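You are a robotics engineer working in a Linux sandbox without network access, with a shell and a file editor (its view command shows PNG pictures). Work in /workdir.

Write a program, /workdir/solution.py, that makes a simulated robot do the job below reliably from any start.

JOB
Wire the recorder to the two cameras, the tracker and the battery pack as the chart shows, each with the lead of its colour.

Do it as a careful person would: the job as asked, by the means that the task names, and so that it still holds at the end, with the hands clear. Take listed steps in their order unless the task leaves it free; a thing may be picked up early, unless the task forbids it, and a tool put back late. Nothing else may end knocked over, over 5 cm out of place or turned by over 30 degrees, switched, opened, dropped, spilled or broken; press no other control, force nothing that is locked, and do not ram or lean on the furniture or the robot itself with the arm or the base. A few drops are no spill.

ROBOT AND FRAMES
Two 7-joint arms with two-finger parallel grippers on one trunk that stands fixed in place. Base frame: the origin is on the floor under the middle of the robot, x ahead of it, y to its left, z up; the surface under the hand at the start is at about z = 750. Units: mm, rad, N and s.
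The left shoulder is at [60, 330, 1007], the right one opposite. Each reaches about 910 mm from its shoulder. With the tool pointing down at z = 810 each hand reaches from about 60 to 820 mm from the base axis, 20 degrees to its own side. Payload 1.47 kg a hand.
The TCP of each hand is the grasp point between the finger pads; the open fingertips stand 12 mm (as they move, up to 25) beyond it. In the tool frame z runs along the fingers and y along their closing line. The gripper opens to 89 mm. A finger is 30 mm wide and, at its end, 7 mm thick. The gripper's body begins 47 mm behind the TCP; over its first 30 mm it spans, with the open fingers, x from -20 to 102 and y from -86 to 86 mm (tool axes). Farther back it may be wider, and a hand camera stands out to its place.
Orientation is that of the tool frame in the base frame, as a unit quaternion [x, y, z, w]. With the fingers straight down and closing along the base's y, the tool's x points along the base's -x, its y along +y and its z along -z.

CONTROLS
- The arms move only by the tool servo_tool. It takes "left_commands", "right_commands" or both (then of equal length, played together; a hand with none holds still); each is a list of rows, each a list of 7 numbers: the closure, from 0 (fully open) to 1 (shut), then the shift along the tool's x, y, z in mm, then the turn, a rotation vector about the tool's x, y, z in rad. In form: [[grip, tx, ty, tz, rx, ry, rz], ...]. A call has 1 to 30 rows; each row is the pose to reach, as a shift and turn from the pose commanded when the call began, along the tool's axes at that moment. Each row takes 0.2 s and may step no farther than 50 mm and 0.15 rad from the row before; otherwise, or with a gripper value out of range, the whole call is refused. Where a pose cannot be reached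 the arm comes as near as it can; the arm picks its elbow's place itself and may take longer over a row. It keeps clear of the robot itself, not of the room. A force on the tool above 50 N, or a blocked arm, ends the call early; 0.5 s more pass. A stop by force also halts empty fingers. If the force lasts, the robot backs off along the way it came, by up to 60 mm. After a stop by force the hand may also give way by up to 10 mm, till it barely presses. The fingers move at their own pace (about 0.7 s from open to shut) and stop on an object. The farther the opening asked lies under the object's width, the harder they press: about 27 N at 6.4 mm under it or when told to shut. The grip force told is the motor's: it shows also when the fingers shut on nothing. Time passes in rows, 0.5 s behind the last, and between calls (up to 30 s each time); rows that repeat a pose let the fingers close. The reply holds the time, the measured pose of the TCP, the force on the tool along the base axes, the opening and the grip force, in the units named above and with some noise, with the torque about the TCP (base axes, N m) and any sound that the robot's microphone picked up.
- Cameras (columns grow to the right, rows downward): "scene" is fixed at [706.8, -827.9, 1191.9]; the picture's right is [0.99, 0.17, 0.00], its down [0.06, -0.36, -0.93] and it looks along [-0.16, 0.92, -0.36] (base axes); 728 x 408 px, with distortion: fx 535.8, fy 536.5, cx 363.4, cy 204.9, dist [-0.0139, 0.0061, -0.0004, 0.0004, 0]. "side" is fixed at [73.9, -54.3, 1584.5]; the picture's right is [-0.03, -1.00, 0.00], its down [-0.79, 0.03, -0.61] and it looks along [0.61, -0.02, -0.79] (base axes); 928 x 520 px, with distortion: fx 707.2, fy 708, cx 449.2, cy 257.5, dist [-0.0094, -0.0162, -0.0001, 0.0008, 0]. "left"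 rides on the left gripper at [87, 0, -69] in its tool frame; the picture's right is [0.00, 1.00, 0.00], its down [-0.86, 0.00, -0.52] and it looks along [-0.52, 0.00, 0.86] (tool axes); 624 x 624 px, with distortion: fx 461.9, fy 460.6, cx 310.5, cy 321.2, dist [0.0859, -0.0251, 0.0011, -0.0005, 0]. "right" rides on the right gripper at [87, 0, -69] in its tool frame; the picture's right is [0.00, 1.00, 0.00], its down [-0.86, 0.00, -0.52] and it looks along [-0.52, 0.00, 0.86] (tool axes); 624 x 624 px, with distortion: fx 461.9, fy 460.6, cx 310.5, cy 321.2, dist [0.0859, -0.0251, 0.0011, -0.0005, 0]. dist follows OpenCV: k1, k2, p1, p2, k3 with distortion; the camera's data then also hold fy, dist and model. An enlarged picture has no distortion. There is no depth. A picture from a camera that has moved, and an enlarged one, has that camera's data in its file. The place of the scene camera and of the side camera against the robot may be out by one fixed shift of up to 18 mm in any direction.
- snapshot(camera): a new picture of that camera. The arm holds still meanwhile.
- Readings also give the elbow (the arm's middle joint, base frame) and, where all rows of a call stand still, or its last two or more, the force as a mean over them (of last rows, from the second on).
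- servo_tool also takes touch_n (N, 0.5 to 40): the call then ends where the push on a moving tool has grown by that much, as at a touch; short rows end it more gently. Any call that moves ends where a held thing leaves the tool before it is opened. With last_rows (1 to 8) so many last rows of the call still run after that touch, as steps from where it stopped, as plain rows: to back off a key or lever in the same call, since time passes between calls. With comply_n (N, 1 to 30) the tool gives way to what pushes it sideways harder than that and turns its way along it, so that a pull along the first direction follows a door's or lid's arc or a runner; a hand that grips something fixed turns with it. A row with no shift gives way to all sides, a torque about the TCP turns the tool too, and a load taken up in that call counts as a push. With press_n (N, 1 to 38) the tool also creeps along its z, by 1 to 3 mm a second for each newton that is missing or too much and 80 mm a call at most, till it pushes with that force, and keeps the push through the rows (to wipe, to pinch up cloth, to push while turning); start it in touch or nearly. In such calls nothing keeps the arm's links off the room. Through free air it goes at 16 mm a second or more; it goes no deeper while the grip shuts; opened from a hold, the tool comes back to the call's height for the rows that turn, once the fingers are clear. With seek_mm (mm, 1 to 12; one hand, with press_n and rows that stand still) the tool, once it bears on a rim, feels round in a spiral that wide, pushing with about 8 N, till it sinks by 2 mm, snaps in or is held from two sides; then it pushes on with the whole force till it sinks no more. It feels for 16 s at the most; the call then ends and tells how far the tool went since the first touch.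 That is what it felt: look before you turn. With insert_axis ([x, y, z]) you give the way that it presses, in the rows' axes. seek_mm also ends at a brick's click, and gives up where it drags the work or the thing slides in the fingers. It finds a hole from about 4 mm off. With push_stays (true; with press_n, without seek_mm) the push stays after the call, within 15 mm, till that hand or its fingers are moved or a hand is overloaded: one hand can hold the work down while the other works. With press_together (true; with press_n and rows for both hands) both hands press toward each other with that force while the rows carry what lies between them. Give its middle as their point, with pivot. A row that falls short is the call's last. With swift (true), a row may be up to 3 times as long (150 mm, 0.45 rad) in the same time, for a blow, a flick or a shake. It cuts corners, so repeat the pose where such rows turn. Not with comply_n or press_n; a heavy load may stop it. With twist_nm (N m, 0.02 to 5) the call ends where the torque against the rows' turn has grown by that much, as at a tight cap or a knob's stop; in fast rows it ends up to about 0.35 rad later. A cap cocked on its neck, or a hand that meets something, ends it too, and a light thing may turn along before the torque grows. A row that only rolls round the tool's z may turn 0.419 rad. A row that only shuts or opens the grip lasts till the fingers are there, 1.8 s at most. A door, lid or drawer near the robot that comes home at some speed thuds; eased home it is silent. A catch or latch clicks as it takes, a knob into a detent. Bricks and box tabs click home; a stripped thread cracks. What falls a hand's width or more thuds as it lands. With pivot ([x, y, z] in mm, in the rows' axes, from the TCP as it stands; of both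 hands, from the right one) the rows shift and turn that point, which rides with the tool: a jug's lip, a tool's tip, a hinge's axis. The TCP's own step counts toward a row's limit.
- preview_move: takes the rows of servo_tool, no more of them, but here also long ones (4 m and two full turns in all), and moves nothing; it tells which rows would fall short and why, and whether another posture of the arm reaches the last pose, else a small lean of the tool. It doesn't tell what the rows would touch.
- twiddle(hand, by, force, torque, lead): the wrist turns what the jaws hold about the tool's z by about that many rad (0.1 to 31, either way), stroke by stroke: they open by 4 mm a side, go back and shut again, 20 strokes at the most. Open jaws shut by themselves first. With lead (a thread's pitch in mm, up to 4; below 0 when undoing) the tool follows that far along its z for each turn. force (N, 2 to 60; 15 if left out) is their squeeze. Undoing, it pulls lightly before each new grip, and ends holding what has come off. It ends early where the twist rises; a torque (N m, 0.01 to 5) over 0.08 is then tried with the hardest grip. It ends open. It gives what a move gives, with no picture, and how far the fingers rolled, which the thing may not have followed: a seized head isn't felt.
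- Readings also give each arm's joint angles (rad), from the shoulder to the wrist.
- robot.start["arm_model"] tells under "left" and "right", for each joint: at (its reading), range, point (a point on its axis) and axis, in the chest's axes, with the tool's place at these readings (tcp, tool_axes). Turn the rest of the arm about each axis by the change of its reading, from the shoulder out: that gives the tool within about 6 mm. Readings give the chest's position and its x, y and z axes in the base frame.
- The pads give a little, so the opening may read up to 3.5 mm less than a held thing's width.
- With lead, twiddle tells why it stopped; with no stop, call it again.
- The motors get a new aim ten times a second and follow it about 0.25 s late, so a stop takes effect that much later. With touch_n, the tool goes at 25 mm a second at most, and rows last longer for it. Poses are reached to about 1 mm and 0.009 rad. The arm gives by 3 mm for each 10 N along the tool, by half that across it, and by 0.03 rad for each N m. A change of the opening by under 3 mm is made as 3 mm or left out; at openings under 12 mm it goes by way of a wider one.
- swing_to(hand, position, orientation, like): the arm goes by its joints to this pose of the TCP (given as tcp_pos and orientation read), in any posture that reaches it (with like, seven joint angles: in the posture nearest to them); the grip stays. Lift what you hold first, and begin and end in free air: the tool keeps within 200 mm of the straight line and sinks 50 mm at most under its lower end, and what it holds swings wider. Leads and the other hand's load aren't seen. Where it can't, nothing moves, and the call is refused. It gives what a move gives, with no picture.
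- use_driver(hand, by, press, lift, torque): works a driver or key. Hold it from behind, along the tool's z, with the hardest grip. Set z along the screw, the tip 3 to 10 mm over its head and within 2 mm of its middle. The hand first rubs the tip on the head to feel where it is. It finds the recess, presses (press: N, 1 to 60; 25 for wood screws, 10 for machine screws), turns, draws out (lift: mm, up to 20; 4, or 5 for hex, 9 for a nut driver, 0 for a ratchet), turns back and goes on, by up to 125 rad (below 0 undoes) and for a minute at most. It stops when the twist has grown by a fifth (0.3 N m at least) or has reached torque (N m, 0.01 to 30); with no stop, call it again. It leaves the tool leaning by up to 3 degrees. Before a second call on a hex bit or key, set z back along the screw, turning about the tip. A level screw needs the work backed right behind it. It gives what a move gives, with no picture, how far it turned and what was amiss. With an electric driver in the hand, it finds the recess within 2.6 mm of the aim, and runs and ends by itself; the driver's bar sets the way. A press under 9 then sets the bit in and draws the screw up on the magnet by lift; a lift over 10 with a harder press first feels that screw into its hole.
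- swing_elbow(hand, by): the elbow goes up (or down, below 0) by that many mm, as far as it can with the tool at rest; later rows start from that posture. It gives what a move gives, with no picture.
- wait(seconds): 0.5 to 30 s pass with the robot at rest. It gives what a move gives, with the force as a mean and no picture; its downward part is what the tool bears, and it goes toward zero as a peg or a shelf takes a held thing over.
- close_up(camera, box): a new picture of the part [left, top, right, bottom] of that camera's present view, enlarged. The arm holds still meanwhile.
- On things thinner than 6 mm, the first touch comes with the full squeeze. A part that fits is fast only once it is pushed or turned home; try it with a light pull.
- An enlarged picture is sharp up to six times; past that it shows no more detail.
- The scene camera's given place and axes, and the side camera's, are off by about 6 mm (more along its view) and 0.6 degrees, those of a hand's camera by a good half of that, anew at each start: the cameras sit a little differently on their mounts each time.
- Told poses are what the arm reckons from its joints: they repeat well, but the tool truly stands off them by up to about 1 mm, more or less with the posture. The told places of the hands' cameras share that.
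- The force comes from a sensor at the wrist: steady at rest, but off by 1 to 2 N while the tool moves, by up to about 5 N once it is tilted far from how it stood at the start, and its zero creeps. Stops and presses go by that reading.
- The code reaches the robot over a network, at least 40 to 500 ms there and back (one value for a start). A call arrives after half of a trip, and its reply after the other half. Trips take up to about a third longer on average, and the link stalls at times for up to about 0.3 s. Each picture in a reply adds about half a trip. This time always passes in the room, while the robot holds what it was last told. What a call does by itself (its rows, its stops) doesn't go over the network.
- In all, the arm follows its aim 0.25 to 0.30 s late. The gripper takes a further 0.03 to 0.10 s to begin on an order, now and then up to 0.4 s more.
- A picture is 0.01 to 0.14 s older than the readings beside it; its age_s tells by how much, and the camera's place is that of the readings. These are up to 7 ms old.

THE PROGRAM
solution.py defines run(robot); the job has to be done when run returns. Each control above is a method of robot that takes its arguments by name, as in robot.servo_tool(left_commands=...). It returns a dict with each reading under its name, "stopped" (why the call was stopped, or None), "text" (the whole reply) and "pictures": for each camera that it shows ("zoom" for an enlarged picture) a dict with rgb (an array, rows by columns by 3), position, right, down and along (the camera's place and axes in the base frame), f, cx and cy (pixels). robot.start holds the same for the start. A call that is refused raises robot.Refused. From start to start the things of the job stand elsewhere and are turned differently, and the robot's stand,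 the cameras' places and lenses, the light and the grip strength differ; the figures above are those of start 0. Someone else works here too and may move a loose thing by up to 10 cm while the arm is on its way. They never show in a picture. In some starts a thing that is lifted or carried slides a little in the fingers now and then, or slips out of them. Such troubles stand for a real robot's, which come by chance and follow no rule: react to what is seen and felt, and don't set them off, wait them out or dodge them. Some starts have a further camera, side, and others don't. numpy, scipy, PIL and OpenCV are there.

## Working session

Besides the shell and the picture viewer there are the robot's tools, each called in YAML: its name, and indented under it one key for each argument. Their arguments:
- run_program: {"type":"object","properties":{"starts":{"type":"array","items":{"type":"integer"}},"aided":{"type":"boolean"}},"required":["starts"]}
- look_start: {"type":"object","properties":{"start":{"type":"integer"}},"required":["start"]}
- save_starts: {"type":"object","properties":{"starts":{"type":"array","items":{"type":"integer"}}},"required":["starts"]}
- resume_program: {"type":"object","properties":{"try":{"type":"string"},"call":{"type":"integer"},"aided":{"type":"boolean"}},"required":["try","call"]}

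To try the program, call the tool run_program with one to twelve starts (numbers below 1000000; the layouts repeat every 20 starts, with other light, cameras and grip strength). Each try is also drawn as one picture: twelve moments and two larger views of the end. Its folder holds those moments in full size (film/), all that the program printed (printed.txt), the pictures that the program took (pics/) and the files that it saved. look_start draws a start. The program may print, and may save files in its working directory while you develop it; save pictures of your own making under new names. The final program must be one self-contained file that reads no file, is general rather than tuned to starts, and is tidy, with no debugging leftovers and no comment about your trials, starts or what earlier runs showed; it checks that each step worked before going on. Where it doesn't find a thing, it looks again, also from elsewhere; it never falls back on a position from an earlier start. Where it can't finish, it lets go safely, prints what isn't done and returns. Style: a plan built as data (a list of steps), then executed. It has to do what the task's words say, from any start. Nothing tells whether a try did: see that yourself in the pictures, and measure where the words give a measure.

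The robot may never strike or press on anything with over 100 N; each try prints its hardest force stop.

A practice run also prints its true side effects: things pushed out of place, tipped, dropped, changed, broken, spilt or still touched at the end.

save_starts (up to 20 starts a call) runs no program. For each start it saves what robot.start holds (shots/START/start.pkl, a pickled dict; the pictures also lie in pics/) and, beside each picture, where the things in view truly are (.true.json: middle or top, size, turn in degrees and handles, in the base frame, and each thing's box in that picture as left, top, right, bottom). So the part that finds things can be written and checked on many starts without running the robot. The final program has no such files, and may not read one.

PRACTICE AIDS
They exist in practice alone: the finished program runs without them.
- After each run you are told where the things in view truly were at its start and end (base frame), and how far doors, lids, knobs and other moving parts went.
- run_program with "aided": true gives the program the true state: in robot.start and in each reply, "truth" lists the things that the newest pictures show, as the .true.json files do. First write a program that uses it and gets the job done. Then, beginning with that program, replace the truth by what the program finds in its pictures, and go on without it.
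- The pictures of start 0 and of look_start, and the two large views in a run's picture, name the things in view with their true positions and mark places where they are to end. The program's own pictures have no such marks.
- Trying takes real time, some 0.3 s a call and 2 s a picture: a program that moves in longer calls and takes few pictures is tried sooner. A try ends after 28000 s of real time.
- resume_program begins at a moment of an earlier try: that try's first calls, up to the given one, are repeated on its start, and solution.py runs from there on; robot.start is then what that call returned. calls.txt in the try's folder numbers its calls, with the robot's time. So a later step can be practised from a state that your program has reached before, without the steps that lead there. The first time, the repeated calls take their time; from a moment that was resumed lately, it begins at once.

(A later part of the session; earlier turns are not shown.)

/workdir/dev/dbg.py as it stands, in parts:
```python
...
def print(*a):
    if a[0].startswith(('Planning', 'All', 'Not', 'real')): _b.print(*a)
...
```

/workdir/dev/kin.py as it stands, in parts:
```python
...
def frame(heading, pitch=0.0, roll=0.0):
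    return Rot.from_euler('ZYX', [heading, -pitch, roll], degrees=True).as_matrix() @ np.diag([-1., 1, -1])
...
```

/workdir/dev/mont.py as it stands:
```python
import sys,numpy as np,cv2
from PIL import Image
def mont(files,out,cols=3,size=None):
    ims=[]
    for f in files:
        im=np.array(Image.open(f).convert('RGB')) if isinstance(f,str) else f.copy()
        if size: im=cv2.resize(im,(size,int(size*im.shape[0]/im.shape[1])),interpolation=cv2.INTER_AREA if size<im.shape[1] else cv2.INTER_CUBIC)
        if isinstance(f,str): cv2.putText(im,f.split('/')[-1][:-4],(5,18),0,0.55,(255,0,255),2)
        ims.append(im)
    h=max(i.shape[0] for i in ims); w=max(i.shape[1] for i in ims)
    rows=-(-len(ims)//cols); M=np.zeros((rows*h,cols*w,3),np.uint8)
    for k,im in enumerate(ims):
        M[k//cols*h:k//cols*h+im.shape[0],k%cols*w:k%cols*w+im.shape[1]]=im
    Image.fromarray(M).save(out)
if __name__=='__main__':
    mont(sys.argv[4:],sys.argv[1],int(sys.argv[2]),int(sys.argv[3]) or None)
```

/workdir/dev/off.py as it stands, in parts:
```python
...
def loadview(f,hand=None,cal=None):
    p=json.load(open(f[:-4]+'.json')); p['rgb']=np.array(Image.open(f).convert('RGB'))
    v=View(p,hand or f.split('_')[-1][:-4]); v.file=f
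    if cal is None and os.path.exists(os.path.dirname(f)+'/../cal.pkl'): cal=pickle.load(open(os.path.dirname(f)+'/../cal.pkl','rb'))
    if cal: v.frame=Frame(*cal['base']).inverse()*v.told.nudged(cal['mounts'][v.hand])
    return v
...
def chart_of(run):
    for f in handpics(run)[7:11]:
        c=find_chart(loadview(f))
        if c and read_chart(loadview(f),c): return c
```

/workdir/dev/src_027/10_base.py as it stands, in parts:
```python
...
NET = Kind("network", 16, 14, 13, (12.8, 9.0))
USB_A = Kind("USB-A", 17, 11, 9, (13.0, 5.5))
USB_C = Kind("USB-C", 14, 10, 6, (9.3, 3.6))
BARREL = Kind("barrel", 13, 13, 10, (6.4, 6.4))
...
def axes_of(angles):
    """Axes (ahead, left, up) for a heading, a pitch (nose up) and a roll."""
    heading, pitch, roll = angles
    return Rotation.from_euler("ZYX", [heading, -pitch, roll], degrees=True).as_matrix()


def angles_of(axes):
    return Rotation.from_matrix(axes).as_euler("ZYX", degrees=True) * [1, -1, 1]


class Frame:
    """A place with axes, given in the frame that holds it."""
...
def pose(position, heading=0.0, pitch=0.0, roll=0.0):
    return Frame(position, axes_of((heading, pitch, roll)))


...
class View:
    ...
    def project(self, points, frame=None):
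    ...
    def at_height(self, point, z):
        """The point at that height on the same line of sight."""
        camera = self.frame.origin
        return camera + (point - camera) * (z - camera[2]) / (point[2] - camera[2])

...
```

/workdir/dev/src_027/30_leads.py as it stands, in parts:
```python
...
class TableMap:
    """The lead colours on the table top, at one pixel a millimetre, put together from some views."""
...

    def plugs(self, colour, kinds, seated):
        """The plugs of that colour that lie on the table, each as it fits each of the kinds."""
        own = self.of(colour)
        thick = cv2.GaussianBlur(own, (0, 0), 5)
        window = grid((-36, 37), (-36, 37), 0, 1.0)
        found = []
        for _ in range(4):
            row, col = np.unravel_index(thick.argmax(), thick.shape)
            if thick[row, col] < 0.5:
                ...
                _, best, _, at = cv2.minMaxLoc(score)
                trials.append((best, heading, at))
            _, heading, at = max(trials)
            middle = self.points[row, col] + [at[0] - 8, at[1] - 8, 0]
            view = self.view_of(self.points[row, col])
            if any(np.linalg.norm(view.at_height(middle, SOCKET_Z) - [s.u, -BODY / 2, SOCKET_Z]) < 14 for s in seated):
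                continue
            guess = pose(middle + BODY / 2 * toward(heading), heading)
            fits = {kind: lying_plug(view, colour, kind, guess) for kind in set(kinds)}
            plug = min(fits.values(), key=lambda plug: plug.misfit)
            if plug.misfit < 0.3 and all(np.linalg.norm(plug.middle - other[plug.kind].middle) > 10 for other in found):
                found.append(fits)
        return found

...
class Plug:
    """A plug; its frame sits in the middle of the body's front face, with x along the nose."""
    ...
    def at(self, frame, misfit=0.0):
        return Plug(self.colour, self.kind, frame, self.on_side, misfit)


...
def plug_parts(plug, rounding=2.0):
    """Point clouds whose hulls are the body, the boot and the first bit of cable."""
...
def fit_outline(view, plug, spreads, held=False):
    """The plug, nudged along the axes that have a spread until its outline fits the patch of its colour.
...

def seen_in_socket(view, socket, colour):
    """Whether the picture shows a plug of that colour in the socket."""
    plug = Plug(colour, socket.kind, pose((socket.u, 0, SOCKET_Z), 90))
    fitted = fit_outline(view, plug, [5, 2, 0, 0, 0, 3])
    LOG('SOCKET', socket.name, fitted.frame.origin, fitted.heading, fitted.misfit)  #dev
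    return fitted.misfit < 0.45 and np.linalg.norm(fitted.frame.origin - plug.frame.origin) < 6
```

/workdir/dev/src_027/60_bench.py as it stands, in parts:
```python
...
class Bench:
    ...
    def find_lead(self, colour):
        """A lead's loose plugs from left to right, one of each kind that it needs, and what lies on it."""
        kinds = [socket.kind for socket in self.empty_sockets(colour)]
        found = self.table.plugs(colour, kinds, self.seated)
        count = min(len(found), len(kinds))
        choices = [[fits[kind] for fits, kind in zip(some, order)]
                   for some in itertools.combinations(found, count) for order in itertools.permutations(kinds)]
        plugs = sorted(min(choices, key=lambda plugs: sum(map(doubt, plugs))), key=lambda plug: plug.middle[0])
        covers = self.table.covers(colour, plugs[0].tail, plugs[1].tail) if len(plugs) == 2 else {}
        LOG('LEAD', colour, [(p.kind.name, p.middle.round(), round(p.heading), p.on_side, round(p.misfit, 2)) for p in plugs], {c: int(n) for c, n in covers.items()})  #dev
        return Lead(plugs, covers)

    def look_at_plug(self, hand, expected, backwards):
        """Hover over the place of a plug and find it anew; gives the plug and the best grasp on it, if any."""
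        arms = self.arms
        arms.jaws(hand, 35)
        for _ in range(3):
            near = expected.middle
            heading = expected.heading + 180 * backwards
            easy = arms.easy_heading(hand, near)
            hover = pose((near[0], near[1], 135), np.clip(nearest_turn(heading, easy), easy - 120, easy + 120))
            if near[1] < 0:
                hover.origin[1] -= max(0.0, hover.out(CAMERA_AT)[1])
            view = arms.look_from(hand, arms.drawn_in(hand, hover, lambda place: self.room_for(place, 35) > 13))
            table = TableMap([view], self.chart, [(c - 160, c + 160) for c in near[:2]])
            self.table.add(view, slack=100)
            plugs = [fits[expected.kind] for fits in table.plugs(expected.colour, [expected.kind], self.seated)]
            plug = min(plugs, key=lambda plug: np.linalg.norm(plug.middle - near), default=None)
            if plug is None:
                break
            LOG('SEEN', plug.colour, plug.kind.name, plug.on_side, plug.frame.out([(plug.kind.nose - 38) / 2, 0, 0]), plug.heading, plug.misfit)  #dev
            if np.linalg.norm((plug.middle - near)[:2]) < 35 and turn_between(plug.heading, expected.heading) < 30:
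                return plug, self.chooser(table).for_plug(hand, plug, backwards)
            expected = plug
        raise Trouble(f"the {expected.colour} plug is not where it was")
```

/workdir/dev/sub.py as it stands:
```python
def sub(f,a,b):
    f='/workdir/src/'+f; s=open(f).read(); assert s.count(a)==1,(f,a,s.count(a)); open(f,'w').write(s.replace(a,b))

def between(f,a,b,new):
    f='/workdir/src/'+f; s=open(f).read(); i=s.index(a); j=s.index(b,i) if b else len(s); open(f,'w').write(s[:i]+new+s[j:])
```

```bash
cd /workdir; cat dev/t21.py; cat dev/off.py; cat dev/pic.py; cat dev/lg.sh; ls runs | tail -5; ls runs/*030*; df -h . | tail -1; nproc
```

```text
__name__='x'
exec(open('/workdir/dev/t8.py').read())
for a in sys.argv[1:]:
    run,k=(a.split(':')+['0'])[:2]
    job=offline_job('runs/'+run,int(k)); b=job.bench; arms=job.arms; print(a,b.chart.origin,angles_of(b.chart.axes))
    leads=b.leads
    for (lo,below),upper in itertools.product(leads.items(),leads):
        above=leads[upper]
        if upper in below.covers and len(above.course):
            for plug,course in zip(above.plugs,(above.course,above.course[::-1])):
                crossing=first_near(course,below.covers[upper]); free=all(first_near(course,p)>crossing for p in above.covers.values())
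                print(lo,upper,plug.middle.round(),crossing,free)
                if not free: continue
                pivot=course[min(crossing+80,len(course)-1)]; side=np.sign(side_of(below.course,plug.tip))
                for hand in HANDS:
                    backwards = turn_between(plug.heading, arms.easy_heading(hand, plug.middle)) > 90
                    g=b.chooser().for_plug(hand,plug,backwards); print('   ',hand,backwards,g and (round(g.cost),angles_of(g.place.axes).round()),side)
                    if g:
                      for angle in range(-60,61,10):
                        moved = plug.at(pose(pivot, angle) * pose(-pivot) * plug.frame)
                        place = hand_over(moved.frame.out([-GRASP_BEHIND, 0, 0]), (moved.heading + 180 * backwards, 0, 0), plug.across, 0, HOVER)
                        beyond=-side*side_of(below.course,moved.middle)
                        if beyond>0: print('       ',angle,moved.middle.round(),round(beyond),round(arms.spare_reach(hand,place)),round(b.room_for(place,plug.across+9)))
import sys,time,glob,json,pickle,os; sys.path.insert(0,'/workdir/dev')
from PIL import Image
exec(''.join(open(f).read() for f in sorted(glob.glob('/workdir/src/[0-8]*.py'))))
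from mont import mont
np.set_printoptions(precision=2, suppress=True, linewidth=200)
TRUE=pose((399.3,24.2,750),-45)
def loadview(f,hand=None,cal=None):
    p=json.load(open(f[:-4]+'.json')); p['rgb']=np.array(Image.open(f).convert('RGB'))
    v=View(p,hand or f.split('_')[-1][:-4]); v.file=f
    if cal is None and os.path.exists(os.path.dirname(f)+'/../cal.pkl'): cal=pickle.load(open(os.path.dirname(f)+'/../cal.pkl','rb'))
    if cal: v.frame=Frame(*cal['base']).inverse()*v.told.nudged(cal['mounts'][v.hand])
    return v
def handpics(run): return [f for f in sorted(glob.glob(run+'/pics/*.png')) if f.endswith(('left.png','right.png')) and not os.path.basename(f).startswith('000')]
KINDS=dict(red=[USB_A,USB_C],blue=[USB_A,USB_C],green=[BARREL],yellow=[NET])
def overlay(v,frame,size,S=4,half=None):
    pts=[v.project(frame.out(p)) for p in plug_parts(*size)]; c=np.concatenate(pts[:2]); m=(c.min(0)+c.max(0))/2
    half=half or int((c.max(0)-c.min(0)).max()*.75); o=(m-half).round(); S=400/(2*half)
    M=np.array([[S,0,-S*o[0]],[0,S,-S*o[1]]]); im=cv2.warpAffine(v.rgb,M,(400,400),flags=cv2.INTER_CUBIC)
    for p in pts: cv2.polylines(im,[(cv2.convexHull(((p-o)*S).astype(np.float32))*16).astype(np.int32)],True,(255,0,255),1,cv2.LINE_AA,4)
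    return im
def LOG(*a): pass
class FakeArms(Arms):
    def __init__(s):
        st=pickle.load(open('/workdir/shots/0/start.pkl','rb')); s.base=TRUE
        s.shoulders={h:np.array(st['chest position'])+st['arm_model'][h]['point'][0] for h in HANDS}; s.held={}
def surveys(run):
    """groups of four survey pictures, found by camera place"""
    want=[aimed((u,v,0),hd,0,340).out(CAMERA_AT) for h in HANDS for u,v,hd in SURVEY_VIEWS[h]]; out=[]; cur=[]
    for f in handpics(run):
        v=loadview(f)
        if np.linalg.norm(v.frame.origin-want[len(cur)])<40: cur.append(v)
        else: cur=[v]*bool(np.linalg.norm(v.frame.origin-want[0])<40)
        if len(cur)==4: out.append(cur); cur=[]
    return out
def chart_of(run):
    for f in handpics(run)[7:11]:
        c=find_chart(loadview(f))
        if c and read_chart(loadview(f),c): return c
# pic.py RUN PATTERN [first count cols size]: pictures just before log lines that match
import sys,re,os
sys.path.insert(0,'/workdir/dev')
from mont import mont
run=sys.argv[1]; P=f'/workdir/runs/{run}/pics'
pics=sorted((f for f in os.listdir(P) if f.endswith('.png') and not f.startswith('000')),key=lambda f:int(f.split('_')[0]))
k=-1; out=[]
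for l in open(f'/workdir/runs/{run}/log.txt'):
    if "{'camera'" in l: k+=1
    if re.search(sys.argv[2],l) and k>=0 and pics[k] not in [o[0] for o in out]: out.append((pics[k],re.sub(r' +',' ',re.sub(r'(\.\d\d)\d+',r'\1',l.strip()))[:90]))
a=[int(x) for x in sys.argv[3:]]+[0,12,4,380][len(sys.argv)-3:]
print(len(out)); out=out[a[0]:a[0]+a[1]]
for o in out: print(*o)
mont([P+'/'+o[0] for o in out],'/workdir/v/a.png',a[2],a[3])
#!/bin/bash
grep -E "^(${2:-TROUBLE|GRIP|SLIDE|END|TOW|GRASP|RECOV|EFFORT})" /workdir/runs/$1/log.txt | sed -E 's/np.float64//g; s/([0-9]\.[0-9]{2})[0-9]+/\1/g; s/  */ /g' | cut -c1-${3:-150}
030_start84
030_start86
030_start87
030_start89
030_start91
runs/030_start209:
cal.pkl
calls.txt
film
film.png
log.txt
pics
printed.txt
solution.py

runs/030_start80:
cal.pkl
calls.txt
film
film.png
log.txt
pics
printed.txt
solution.py

runs/030_start81:
cal.pkl
calls.txt
film
film.png
log.txt
pics
printed.txt
solution.py

runs/030_start83:
cal.pkl
calls.txt
film
film.png
log.txt
pics
printed.txt
solution.py

runs/030_start84:
cal.pkl
calls.txt
film
film.png
log.txt
pics
printed.txt
solution.py

runs/030_start86:
cal.pkl
calls.txt
film
film.png
log.txt
pics
printed.txt
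solution.py

runs/030_start87:
cal.pkl
calls.txt
film
film.png
log.txt
pics
printed.txt
solution.py

runs/030_start89:
cal.pkl
calls.txt
film
film.png
log.txt
pics
printed.txt
solution.py

runs/030_start91:
cal.pkl
calls.txt
film
film.png
log.txt
pics
printed.txt
solution.py
/dev/vda        252G  4.6G   77G   6% /
2
```

```bash
cd /workdir; for r in 030_start84 030_start83; do echo $r; dev/lg.sh $r 'TROUBLE|FAULT|SEEN|GRIP|PUT|DRAG' 130 | tail -42; done
```

```text
030_start84
GRIP left USB-C 14.1 [ 19.68 0. -20.22] -0.2 0.2 [ 0. 0.09 -0.21]
PUT left 50 (-20, 0) [ 9.68 110.49 30. ]
FAULT sabotaged blue 50
SEEN blue USB-C False [-40.25 106.02 5. ] 127.97 0.24
GRIP left USB-C 14.1 [ 19.54 0. -19.89] -1.9 0.47 [0. 8.12 0. ]
PUT left 0 (-20, 0) [-38.07 83.23 25.7 ]
TROUBLE the blue plug is not where it was
SEEN green barrel False [ 79.48 173.02 6.5 ] 175.28 0.09
GRIP left barrel 13.2 [ 20.09 -0. -18.94] -0.5 0.1 [-0. -0.26 0.01]
SEEN green barrel False [322.87 134.48 6.5 ] 14.37 0.07
SEEN green barrel False [322.86 134.33 6.5 ] 14.38 0.07
TROUBLE a hand did not get where it was sent
PUT left 0 (0, 0) [ 10.09 170. 25.7 ]
PUT right 0 (-20, 0) [300.15 150. 25.7 ]
SEEN green barrel False [-28.86 170.19 6.5 ] -141.73 0.09
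GRIP left barrel 13.2 [ 20.22 -0. -19.09] 0.0 0.1 [ 0. -0.12 0.11]
SEEN green barrel False [238.38 179.6 6.5 ] -21.25 0.07
SEEN green barrel False [238.56 179.63 6.5 ] -21.29 0.07
GRIP right barrel 13.2 [-19.86 -0. -18.8 ] 1.6 0.12 [180. 7.92 -0.15]
PUT right 0 (0, 0) [450. -54.86 25.7 ]
SEEN green barrel False [449.73 -48.43 6.5 ] 90.13 0.06
GRIP right barrel 12.8 [-19.96 -0. -19.21] 1.0 0.11 [180. 0.11 -0.04]
DRAG left [69.72 79.09 5.5 ] [-45. 77.94 0. ]
SEEN red USB-A False [ 24.49 154.51 5.5 ] -177.25 0.08
GRIP left USB-A 17.2 [ 19.7 0. -21.41] -0.3 0.09 [ 0. -0.47 -0.06]
PUT left -50 (0, 0) [ 9.7 153.6 30.38]
FAULT sabotaged red -50
SEEN red USB-A False [-14.46 185.64 5.5 ] -138.11 0.29
GRIP left USB-A 16.8 [ 19.86 -0. -19.87] 1.7 0.55 [-0. -0.34 -0.12]
PUT left 0 (0, 0) [-10.47 189.23 25.7 ]
TROUBLE the red plug is not where it was
SEEN blue USB-C False [-48.24 95.21 5. ] 131.74 0.12
GRIP left USB-C 14.1 [ 19.23 -0. -20.47] -1.1 0.34 [-0. 7.64 -0.26]
SEEN blue USB-A False [210.29 138.66 5.5 ] 0.40 0.08
SEEN blue USB-A False [210.13 138.69 5.5 ] 0.76 0.07
SEEN blue USB-A False [209.96 138.52 5.5 ] 0.83 0.07
GRIP right USB-A 16.8 [-20.14 0. -20.76] 2.0 0.11 [180. -0.04 0.11]
TROUBLE the red plug is not where it was
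TROUBLE the red plug is not where it was
TROUBLE the red plug is not where it was
TROUBLE the red plug is not where it was
TROUBLE the red plug is not where it was
030_start83
GRIP left network 15.9 [ 19.93 0. -19.18] 1.2 0.43 [-0. 0.36 0.31]
PUT left 0 (0, 0) [ 56.81 133.76 25.7 ]
SEEN yellow network False [ 53.64 140.31 7. ] 113.24 0.10
GRIP left network 15.9 [ 19.49 -0. -18.49] 0.8 0.42 [ 0. 0.03 -0.16]
SEEN yellow network False [226.31 173.4 7. ] -17.36 0.25
TROUBLE the yellow plug is not where it was
SEEN yellow network False [191.85 109.53 7. ] -49.89 0.10
SEEN yellow network False [191.93 109.03 7. ] -49.28 0.10
SEEN yellow network False [191.87 109.07 7. ] -49.11 0.10
GRIP right network 15.9 [-19.81 -0. -18.58] 1.7 0.38 [180. -0.24 -0.09]
PUT right 0 (0, 0) [187.09 114.59 25.7 ]
SEEN yellow network False [194.98 110.22 7. ] -47.85 0.25
SEEN yellow network False [195.27 110.13 7. ] -47.42 0.25
SEEN yellow network False [195.49 110.05 7. ] -47.03 0.26
SEEN yellow network False [195.46 110.71 7. ] -46.51 0.24
TROUBLE the yellow plug could not be gripped
SEEN yellow network False [227.2 175.35 7. ] -16.84 0.25
SEEN yellow network False [227.28 175.26 7. ] -16.96 0.27
SEEN yellow network False [227.52 175.13 7. ] -16.53 0.27
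SEEN yellow network False [226.86 175.11 7. ] -16.24 0.26
SEEN yellow network False [226.76 174.71 7. ] -15.97 0.28
SEEN yellow network False [226.57 174.72 7. ] -15.42 0.27
SEEN yellow network False [226.07 173.19 7. ] -15.37 0.27
TROUBLE the yellow plug could not be gripped
PUT left 0 (0, 0) [ 9.49 165. 25.7 ]
SEEN red USB-A False [ 18.77 111.71 5.5 ] 171.80 0.08
GRIP left USB-A 17.1 [ 20.31 0. -20.14] 0.4 0.09 [ 0. 8.1 -0.02]
SEEN red USB-C False [221.45 122.71 5. ] -21.64 0.07
SEEN red USB-C False [221.38 122.78 5. ] -21.59 0.07
GRIP right USB-C 14.1 [-20.21 0. -21.02] 1.6 0.12 [180. 0.22 -0.13]
SEEN yellow network False [ -7.58 158.95 7. ] 177.66 0.27
SEEN yellow network False [ -8.29 158.98 7. ] 176.73 0.28
SEEN yellow network False [ -8.55 159.48 7. ] 176.12 0.28
SEEN yellow network False [ -9.38 159.67 7. ] 175.65 0.27
SEEN yellow network False [ -9.76 160.32 7. ] 175.27 0.29
TROUBLE the yellow plug could not be gripped
SEEN yellow network False [-10.26 160.06 7. ] 175.01 0.28
SEEN yellow network False [-10.46 159.96 7. ] 174.98 0.28
SEEN yellow network False [-10.69 159.86 7. ] 174.84 0.28
SEEN yellow network False [-10.53 160.6 7. ] 174.43 0.28
SEEN yellow network False [-11.04 160.87 7. ] 174.17 0.28
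TROUBLE the yellow plug could not be gripped
```

```bash
cd /workdir; python3 dev/pic.py 030_start84 'TROUBLE the red' 0 6 3 420
```

```text
6
549_left.png TROUBLE the red plug is not where it was
670_left.png TROUBLE the red plug is not where it was
694_left.png TROUBLE the red plug is not where it was
718_left.png TROUBLE the red plug is not where it was
741_left.png TROUBLE the red plug is not where it was
765_left.png TROUBLE the red plug is not where it was
```

View /workdir/v/a.png

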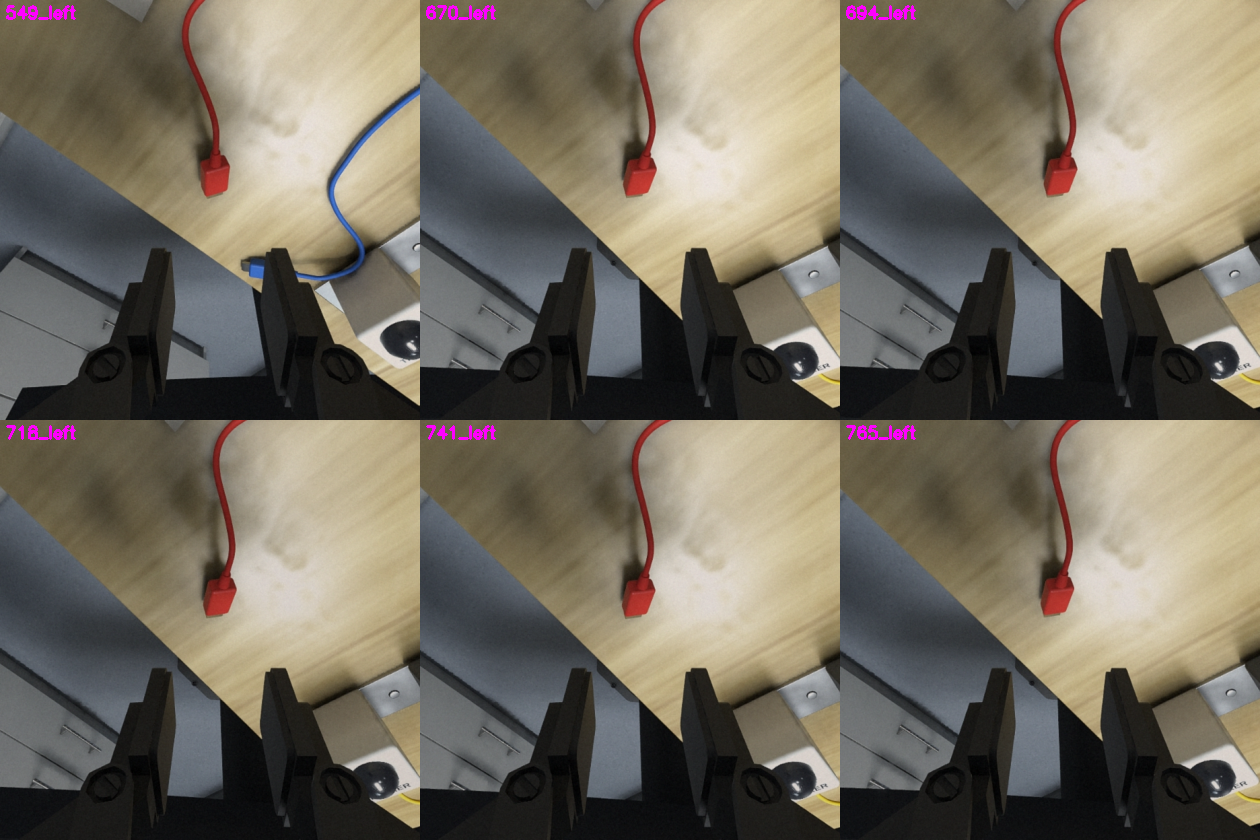

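```bash
cd /workdir; cat > dev/t22.py <<'EOF'
exec(open('/workdir/dev/off.py').read())
import re
def pics_before(run,pat):
    P=f'/workdir/runs/{run}/pics'
    pics=sorted((f for f in os.listdir(P) if f.endswith('.png') and not f.startswith('000')),key=lambda f:int(f.split('_')[0]))
    k=-1; out=[]
    for l in open(f'/workdir/runs/{run}/log.txt'):
        if "{'camera'" in l: k+=1
        if re.search(pat,l) and k>=0 and P+'/'+pics[k] not in [o[0] for o in out]: out.append((P+'/'+pics[k],l.strip()))
    return out
def ov(v,plug):
    pts=[v.project(plug.frame.out(p)) for p in plug_parts(plug)]; c=np.concatenate(pts[:2]); m=(c.min(0)+c.max(0))/2
    half=60; o=(m-half).round(); S=240/(2*half)
    M=np.array([[S,0,-S*o[0]],[0,S,-S*o[1]]]); im=cv2.warpAffine(v.rgb,M,(240,240),flags=cv2.INTER_CUBIC)
    for p in pts: cv2.polylines(im,[(cv2.convexHull(((p-o)*S).astype(np.float32))*16).astype(np.int32)],True,(255,0,255),1,cv2.LINE_AA,4)
    return im
ims=[]
def lp(view,colour,kind,guess):
    out=[]
    for on_side,pitch,roll,sp in [(False,0,0,[10,10,0,0,0,30]),(True,0,0,[10,10,0,0,0,30]),(False,-15,0,[10,10,0,0,15,30]),(False,0,45,[10,10,0,20,0,30]),(False,-15,0,[10,10,0,20,15,30])]:
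        p=Plug(colour,kind,guess,on_side)
        z=p.tall/2+(2 if pitch else 0)+(3 if roll else 0)
        f=fit_outline(view,p.at(Frame(view.at_height(guess.origin,z),guess.axes@axes_of((0,pitch,roll)))),sp)
        out.append(f)
    if min(f.misfit for f in out)<0.35:
        print('   ',' | '.join(f'{f.misfit:.2f} {f.middle.round()} {angles_of(f.frame.axes).round()}' for f in out))
        ims.append(np.hstack([ov(view,f) for f in out]))
    return min(out,key=doubt)
lying_plug=lp
for run,pat,colour,kind,sel in [('030_start84','TROUBLE the red','red',USB_A,[0,1]),('030_start84','SEEN red','red',USB_A,[0,1]),('030_start84','TROUBLE the blue','blue',USB_C,[0]),('030_start83','SEEN yellow','yellow',NET,[-1,-12,-19,-23])]:
    ch=chart_of('runs/'+run); L=pics_before(run,pat)
    for k in sel:
        f,l=L[k]; print(f[-24:],l[:60]); v=loadview(f)
        TableMap([v],ch).plugs(colour,[kind],set())
Image.fromarray(np.vstack(ims[:9])).save('v/a.png')
EOF
python3 dev/t22.py
```

```text
tart84/pics/549_left.png TROUBLE the red plug is not where it was
    0.37 [-15. 183.   6.] [-139.   -0.    0.] | 0.50 [-14. 186.   8.] [-142.   -0.    0.] | 0.27 [-12. 186.  16.] [-138.  -31.    2.] | 0.33 [-14. 185.  10.] [-139.    4.   31.] | 0.10 [-12. 186.  15.] [-138.  -28.  -20.]
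tart84/pics/670_left.png TROUBLE the red plug is not where it was
    0.38 [-15. 183.   6.] [-143.   -0.    0.] | 0.50 [-13. 186.   8.] [-146.   -0.    0.] | 0.27 [-13. 186.  16.] [-139.  -31.    2.] | 0.36 [-14. 184.   9.] [-144.    0.   39.] | 0.11 [-13. 186.  15.] [-139.  -28.  -20.]
tart84/pics/488_left.png SEEN red USB-A False [ 24.49 154.51   5.5 ] -177.25776804129
    0.09 [ 24. 154.   6.] [-177.   -0.    0.] | 0.45 [ 27. 155.   8.] [-177.   -0.    0.] | 0.09 [ 25. 155.   8.] [-177.   -1.   -0.] | 0.21 [ 26. 155.   8.] [-178.   -2.   53.] | 0.09 [ 25. 155.   8.] [-177.   -1.   -0.]
tart84/pics/533_left.png SEEN red USB-A False [-14.46 185.64   5.5 ] -138.11692179458
    0.29 [-15. 185.   6.] [-138.   -0.    0.] | 0.51 [-14. 188.   8.] [-142.   -0.    0.] | 0.13 [-14. 188.  15.] [-134.  -28.    1.] | 0.27 [-15. 186.   8.] [-138.   -1.   32.] | 0.13 [-14. 188.  15.] [-134.  -28.    1.]
tart84/pics/241_left.png TROUBLE the blue plug is not where it was
    0.35 [-42.  91.   5.] [146.  -0.   0.] | 0.48 [-41.  90.   7.] [148.  -0.   0.] | 0.20 [-40.  89.  15.] [141. -30.  -1.] | 0.33 [-41.  90.   9.] [146.   1.  37.] | 0.13 [-40.  89.  15.] [141. -30.  15.]
tart83/pics/962_left.png SEEN yellow network False [-11.04 160.87   7.  ] 174.1743454
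    0.29 [-10. 161.   7.] [174.  -0.   0.] | 0.40 [ -9. 161.   8.] [173.  -0.   0.] | 0.22 [ -6. 160.  17.] [174. -26.  -1.] | 0.16 [ -8. 160.  10.] [175.  -1.  22.] | 0.21 [ -6. 160.  17.] [174. -25.   2.]
    0.43 [ -9. 160.   7.] [-8. -0.  0.] | 0.43 [ -8. 160.   8.] [-12.  -0.   0.] | 0.37 [  0. 160.  25.] [ -4. -62.  14.] | 0.32 [-11. 161.   6.] [-6. 15. 33.] | 0.29 [ -8. 160.  12.] [-5.  3. 51.]
art83/pics/676_right.png SEEN yellow network False [226.57 174.72   7.  ] -15.4257536
    0.28 [225. 175.   7.] [-15.  -0.   0.] | 0.39 [226. 175.   8.] [-14.  -0.   0.] | 0.34 [226. 175.  13.] [-14. -20.   1.] | 0.14 [225. 175.  10.] [-16.   0.  23.] | 0.23 [226. 175.  13.] [-15. -20.  29.]
art83/pics/603_right.png SEEN yellow network False [195.49 110.05   7.  ] -47.0394724
    0.26 [194. 111.   7.] [-47.  -0.   0.] | 0.36 [195. 110.   8.] [-46.  -0.   0.] | 0.35 [195. 111.  13.] [-47. -20.   0.] | 0.11 [194. 111.  10.] [-47.   1.  58.] | 0.22 [193. 113.   9.] [-47.  -0. -31.]
art83/pics/559_right.png SEEN yellow network False [191.93 109.03   7.  ] -49.2890895
    0.10 [191. 110.   7.] [-49.  -0.   0.] | 0.20 [192. 109.   8.] [-49.  -0.   0.] | 0.19 [192. 109.  13.] [-50. -20.  -1.] | 0.14 [192. 109.  10.] [-50.  -3.  78.] | 0.17 [192. 109.  13.] [-50. -20.  -6.]
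```

View /workdir/v/a.png

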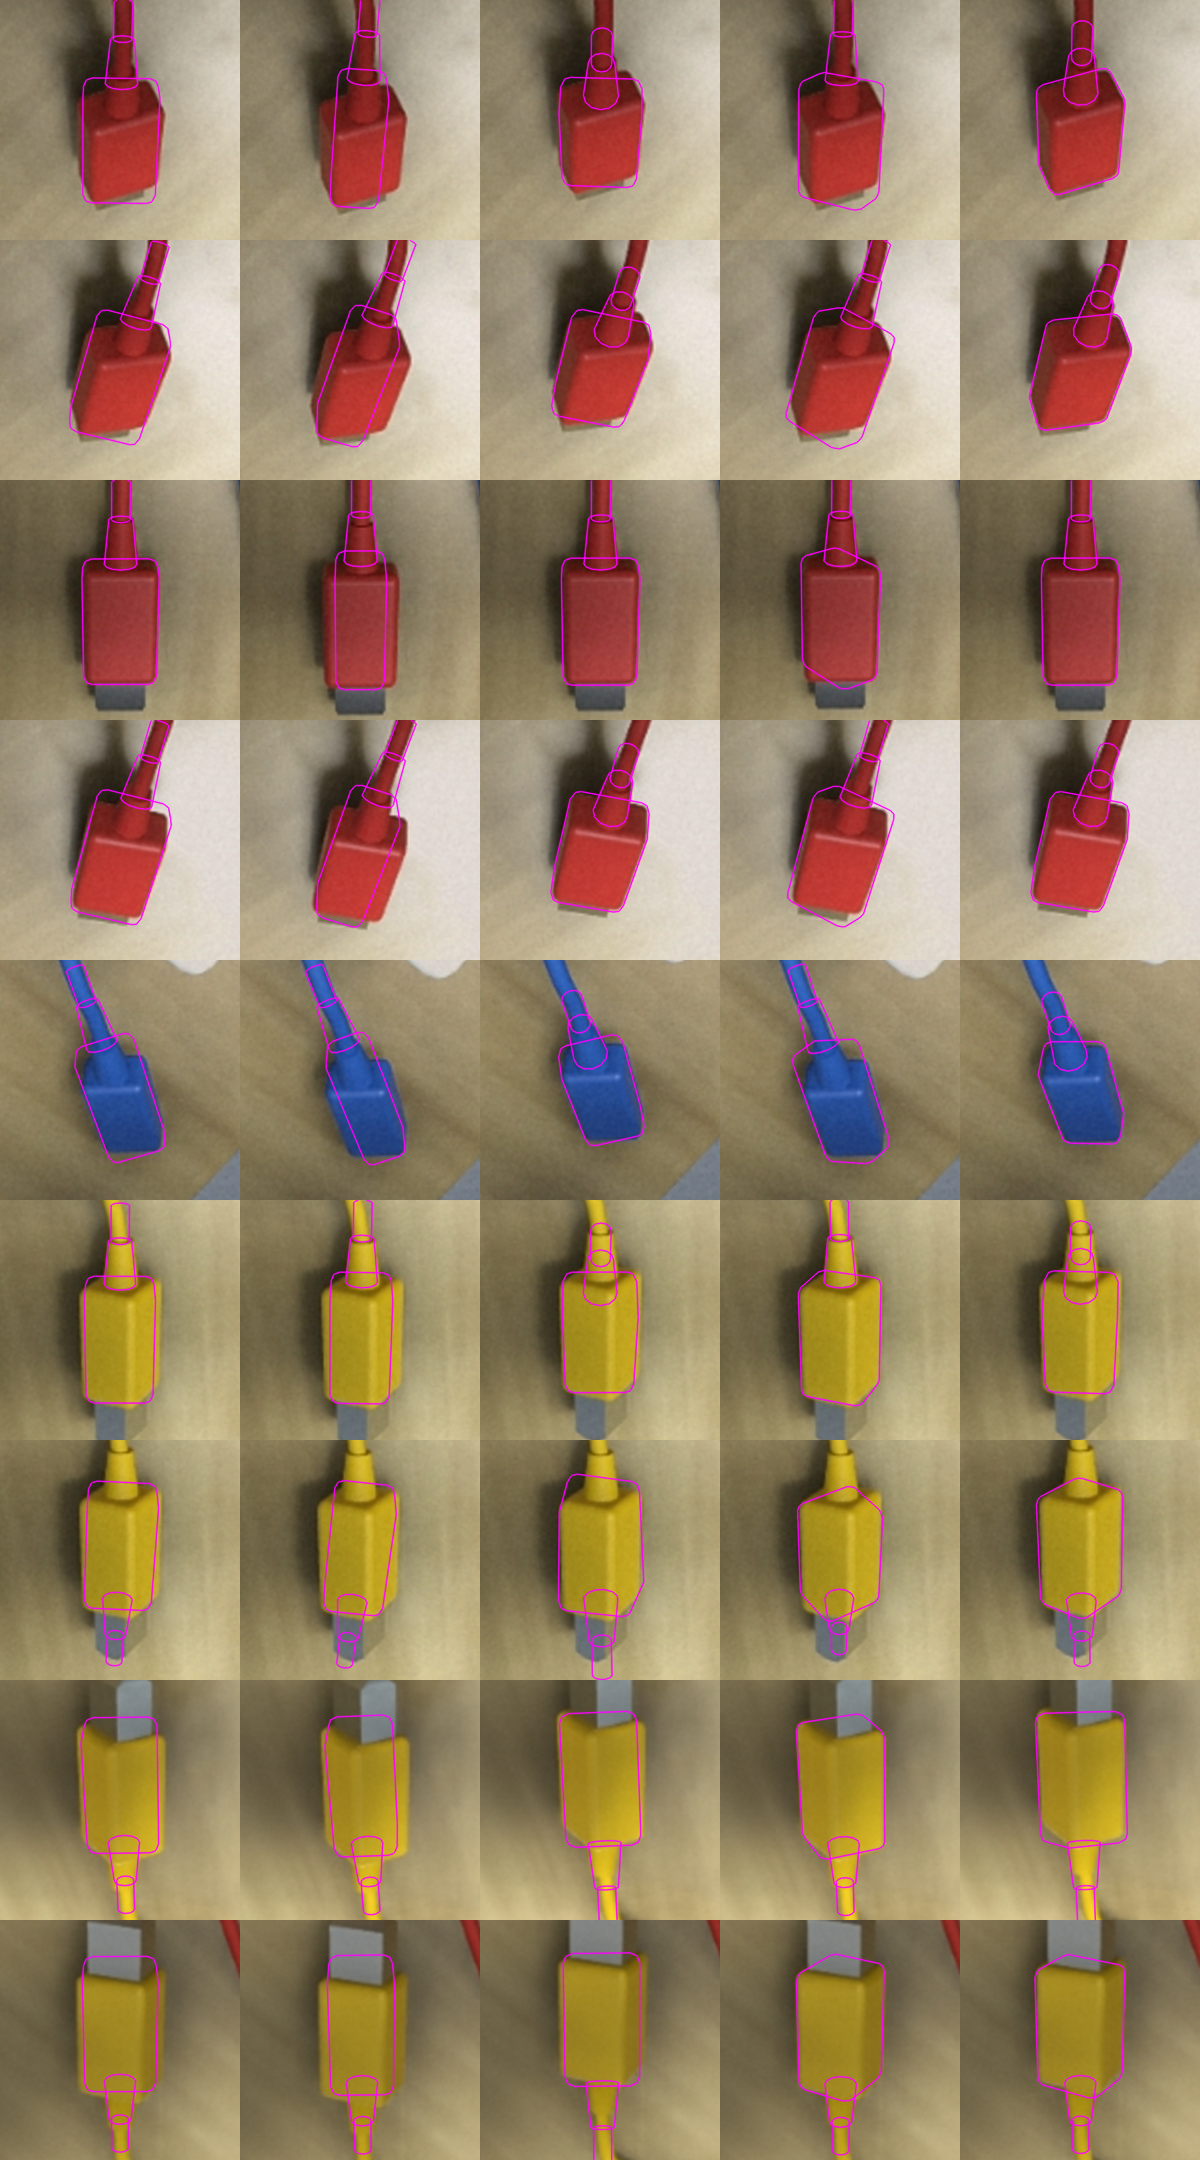

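```bash
cd /workdir; cp -r src dev/src_030; cat > /tmp/e1.py <<'EOF'
exec(open('/workdir/dev/sub.py').read())
sub('30_leads.py','''    def plugs(self, colour, kinds, seated):''','''    def plugs(self, colour, kinds, seated, fit):''')
sub('30_leads.py','''fits = {kind: lying_plug(view, colour, kind, guess) for kind in set(kinds)}''','''fits = {kind: fit(view, colour, kind, guess) for kind in set(kinds)}''')
sub('30_leads.py','''def seen_in_socket(''','''def resting(view, plug):
    """The plug, shifted along the line of sight until it touches the table."""
    lowest = min(plug.frame.out(plug_parts(plug)[0])[:, 2].min(), plug.tip[2] - plug.kind.hole[1] / 2)
    origin = plug.frame.origin
    return plug.at(Frame(view.at_height(origin, origin[2] - lowest), plug.frame.axes), plug.misfit)


def tilted_plug(view, colour, kind, guess):
    """Like a lying plug, but where that fits far better, one that a bent cable holds on an edge or tail up."""
    level = lying_plug(view, colour, kind, guess)
    if level.misfit < 0.15:
        return level
    starts = [Plug(colour, kind, guess * pose((0, 0, 0), 0, pitch, roll), on_side)
              for on_side in {False, kind is not BARREL} for pitch, roll in ((-20, 0), (0, -30), (0, 30))]
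    fits = [resting(view, fit_outline(view, resting(view, plug), [10, 10, 0, 20, 15, 30])) for plug in starts]
    fits = [plug for plug in fits if plug.misfit < 0.65 * level.misfit and abs(angles_of(plug.frame.axes)[2]) < 48]
    return min(fits, key=lambda plug: plug.misfit, default=level)


def seen_in_socket(''')
sub('60_bench.py','self.table.plugs(colour, kinds, self.seated)','self.table.plugs(colour, kinds, self.seated, lying_plug)')
sub('60_bench.py','''            plugs = [fits[expected.kind] for fits in table.plugs(expected.colour, [expected.kind], self.seated)]
''','''            found = table.plugs(expected.colour, [expected.kind], self.seated, tilted_plug)
            plugs = [fits[expected.kind] for fits in found]
''')
sub('60_bench.py','plug.heading, plug.misfit)  #dev\n            if np.linalg','angles_of(plug.frame.axes).round(), plug.misfit)  #dev\n            if np.linalg')
EOF
python3 /tmp/e1.py; cat > dev/t23.py <<'EOF'
src=open('/workdir/dev/t22.py').read(); exec(src[:src.index('ims=[]')])
K={k.name:k for k in (NET,USB_A,USB_C,BARREL)}
ims=[]; n=0
for run in sys.argv[1:]:
    run=run.split('/')[-1]; ch=chart_of('runs/'+run)
    for f,l in pics_before(run,'^SEEN'):
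        w=l.split(); m=float(w[-1]); n+=1
        if m<0.15: continue
        v=loadview(f); at=np.array([float(x) for x in l[l.index('[')+1:l.index(']')].split()]); t=time.time()
        ps=[x[K[w[2]]] for x in TableMap([v],ch,[(c-160,c+160) for c in at[:2]]).plugs(w[1],[K[w[2]]],set(),tilted_plug)]
        p=min(ps,key=lambda p:np.linalg.norm(p.middle-at))
        print(f[-26:],w[1:4],at,round(m,2),'->',p.on_side,p.middle.round(1),angles_of(p.frame.axes).round(),round(p.misfit,2),round(time.time()-t,1))
        ims.append(ov(v,p))
ims=ims[:48]; ims+= [ims[0]*0]*(-len(ims)%6)
Image.fromarray(np.vstack([np.hstack(ims[i:i+6]) for i in range(0,len(ims),6)])).save('v/a.png'); print(n)
EOF
python3 dev/t23.py runs/030_start{80,84,86,209,81,87,89,91} runs/030_start83 | cut -c1-170 | head -60
```

```text
_start84/pics/224_left.png ['blue', 'USB-C', 'False'] [-40.25 106.02   5.  ] 0.25 -> False [-41.3 106.5  11. ] [125. -28.  -2.] 0.09 2.4
_start84/pics/533_left.png ['red', 'USB-A', 'False'] [-14.46 185.64   5.5 ] 0.29 -> False [-13.9 187.7  13.5] [-134.  -28.    1.] 0.12 2.6
_start86/pics/625_left.png ['blue', 'USB-C', 'False'] [ -1.35 117.33   5.  ] 0.18 -> False [ -3.3 116.8   5. ] [-164.   -0.    0.] 0.18 2.2
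_start86/pics/641_left.png ['blue', 'USB-C', 'False'] [ -1.52 117.65   5.  ] 0.17 -> False [ -3.4 117.1   5. ] [-163.   -0.    0.] 0.17 1.9
tart209/pics/320_right.png ['green', 'barrel', 'False'] [264.32 140.4    6.5 ] 0.15 -> False [265.6 140.5   8.5] [ 1. -7.  7.] 0.09 0.9
start81/pics/264_right.png ['blue', 'USB-A', 'False'] [238.72  84.15   5.5 ] 0.17 -> False [239.2  84.    5.5] [-23.  -0.   0.] 0.16 2.5
_start83/pics/223_left.png ['yellow', 'network', 'True'] [-19.4  201.52   8.  ] 0.17 -> True [-18.3 202.6   8. ] [-135.   -0.    0.] 0.17 1.8
_start83/pics/241_left.png ['yellow', 'network', 'True'] [-21.72 213.36   8.  ] 0.16 -> True [-20.6 214.4   8. ] [-138.   -0.    0.] 0.16 2.1
_start83/pics/438_left.png ['yellow', 'network', 'False'] [58.9  94.82  7.  ] 0.25 -> False [61.  93.7 10. ] [154.  -2. -36.] 0.1 2.1
_start83/pics/452_left.png ['yellow', 'network', 'False'] [ 75.78 157.09   7.  ] 0.27 -> False [ 77.7 155.8   9.2] [137.  -2. -23.] 0.11 2.0
start83/pics/543_right.png ['yellow', 'network', 'False'] [226.31 173.4    7.  ] 0.26 -> False [224.5 174.3   9.8] [-18.  -0. -41.] 0.12 2.4
start83/pics/580_right.png ['yellow', 'network', 'False'] [194.98 110.22   7.  ] 0.26 -> False [193.4 111.8   9.2] [-48.   1. -25.] 0.12 2.4
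start83/pics/591_right.png ['yellow', 'network', 'False'] [195.27 110.13   7.  ] 0.26 -> False [193.7 111.7   9.2] [-47.   1. -25.] 0.1 2.4
start83/pics/603_right.png ['yellow', 'network', 'False'] [195.49 110.05   7.  ] 0.26 -> False [193.9 111.7   9.4] [-47.   2. -26.] 0.11 2.3
start83/pics/614_right.png ['yellow', 'network', 'False'] [195.46 110.71   7.  ] 0.25 -> False [193.9 112.2   9. ] [-47.   1. -24.] 0.11 2.3
start83/pics/635_right.png ['yellow', 'network', 'False'] [227.2  175.35   7.  ] 0.26 -> True [225.8 176.2   9.9] [-16.   1.  31.] 0.12 2.4
start83/pics/638_right.png ['yellow', 'network', 'False'] [227.28 175.26   7.  ] 0.27 -> True [225.6 175.9   9.8] [-17.   1.  32.] 0.12 2.0
start83/pics/641_right.png ['yellow', 'network', 'False'] [227.52 175.13   7.  ] 0.27 -> True [225.9 175.6   9.9] [-17.   1.  33.] 0.12 1.9
start83/pics/653_right.png ['yellow', 'network', 'False'] [226.86 175.11   7.  ] 0.27 -> True [225.3 175.6  10. ] [-16.   1.  33.] 0.13 1.8
start83/pics/665_right.png ['yellow', 'network', 'False'] [226.76 174.71   7.  ] 0.28 -> True [225.1 175.2   9.9] [-16.   1.  33.] 0.12 2.0
start83/pics/676_right.png ['yellow', 'network', 'False'] [226.57 174.72   7.  ] 0.28 -> True [225.  175.1  10. ] [-16.   2.  32.] 0.12 2.3
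start83/pics/687_right.png ['yellow', 'network', 'False'] [226.07 173.19   7.  ] 0.27 -> True [224.5 173.7  10. ] [-15.   2.  33.] 0.13 2.4
_start83/pics/840_left.png ['yellow', 'network', 'False'] [ -7.58 158.95   7.  ] 0.28 -> True [ -4.6 158.6  10. ] [179.  -2.  29.] 0.12 5.2
_start83/pics/852_left.png ['yellow', 'network', 'False'] [ -8.29 158.98   7.  ] 0.29 -> True [ -5.3 158.5  10.1] [178.  -2.  29.] 0.11 5.4
_start83/pics/863_left.png ['yellow', 'network', 'False'] [ -8.55 159.48   7.  ] 0.28 -> True [ -5.6 159.    9.8] [177.  -1.  29.] 0.12 4.9
_start83/pics/874_left.png ['yellow', 'network', 'False'] [ -9.38 159.67   7.  ] 0.28 -> True [ -6.4 159.2  10. ] [176.  -2.  28.] 0.11 4.7
_start83/pics/885_left.png ['yellow', 'network', 'False'] [ -9.76 160.32   7.  ] 0.29 -> True [ -6.7 159.8  10.2] [176.  -3.  29.] 0.11 4.9
_start83/pics/917_left.png ['yellow', 'network', 'False'] [-10.26 160.06   7.  ] 0.28 -> True [ -7.3 159.5  10.1] [176.  -2.  29.] 0.12 5.3
_start83/pics/928_left.png ['yellow', 'network', 'False'] [-10.46 159.96   7.  ] 0.29 -> True [ -7.5 159.4  10. ] [176.  -2.  29.] 0.12 5.4
_start83/pics/939_left.png ['yellow', 'network', 'False'] [-10.69 159.86   7.  ] 0.29 -> True [ -7.7 159.3  10. ] [176.  -2.  29.] 0.11 5.5
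_start83/pics/951_left.png ['yellow', 'network', 'False'] [-10.53 160.6    7.  ] 0.29 -> True [ -7.6 160.    9.8] [176.  -1.  29.] 0.12 5.3
_start83/pics/962_left.png ['yellow', 'network', 'False'] [-11.04 160.87   7.  ] 0.29 -> True [ -8.1 160.3  10.1] [175.  -2.  29.] 0.11 5.6
173
```

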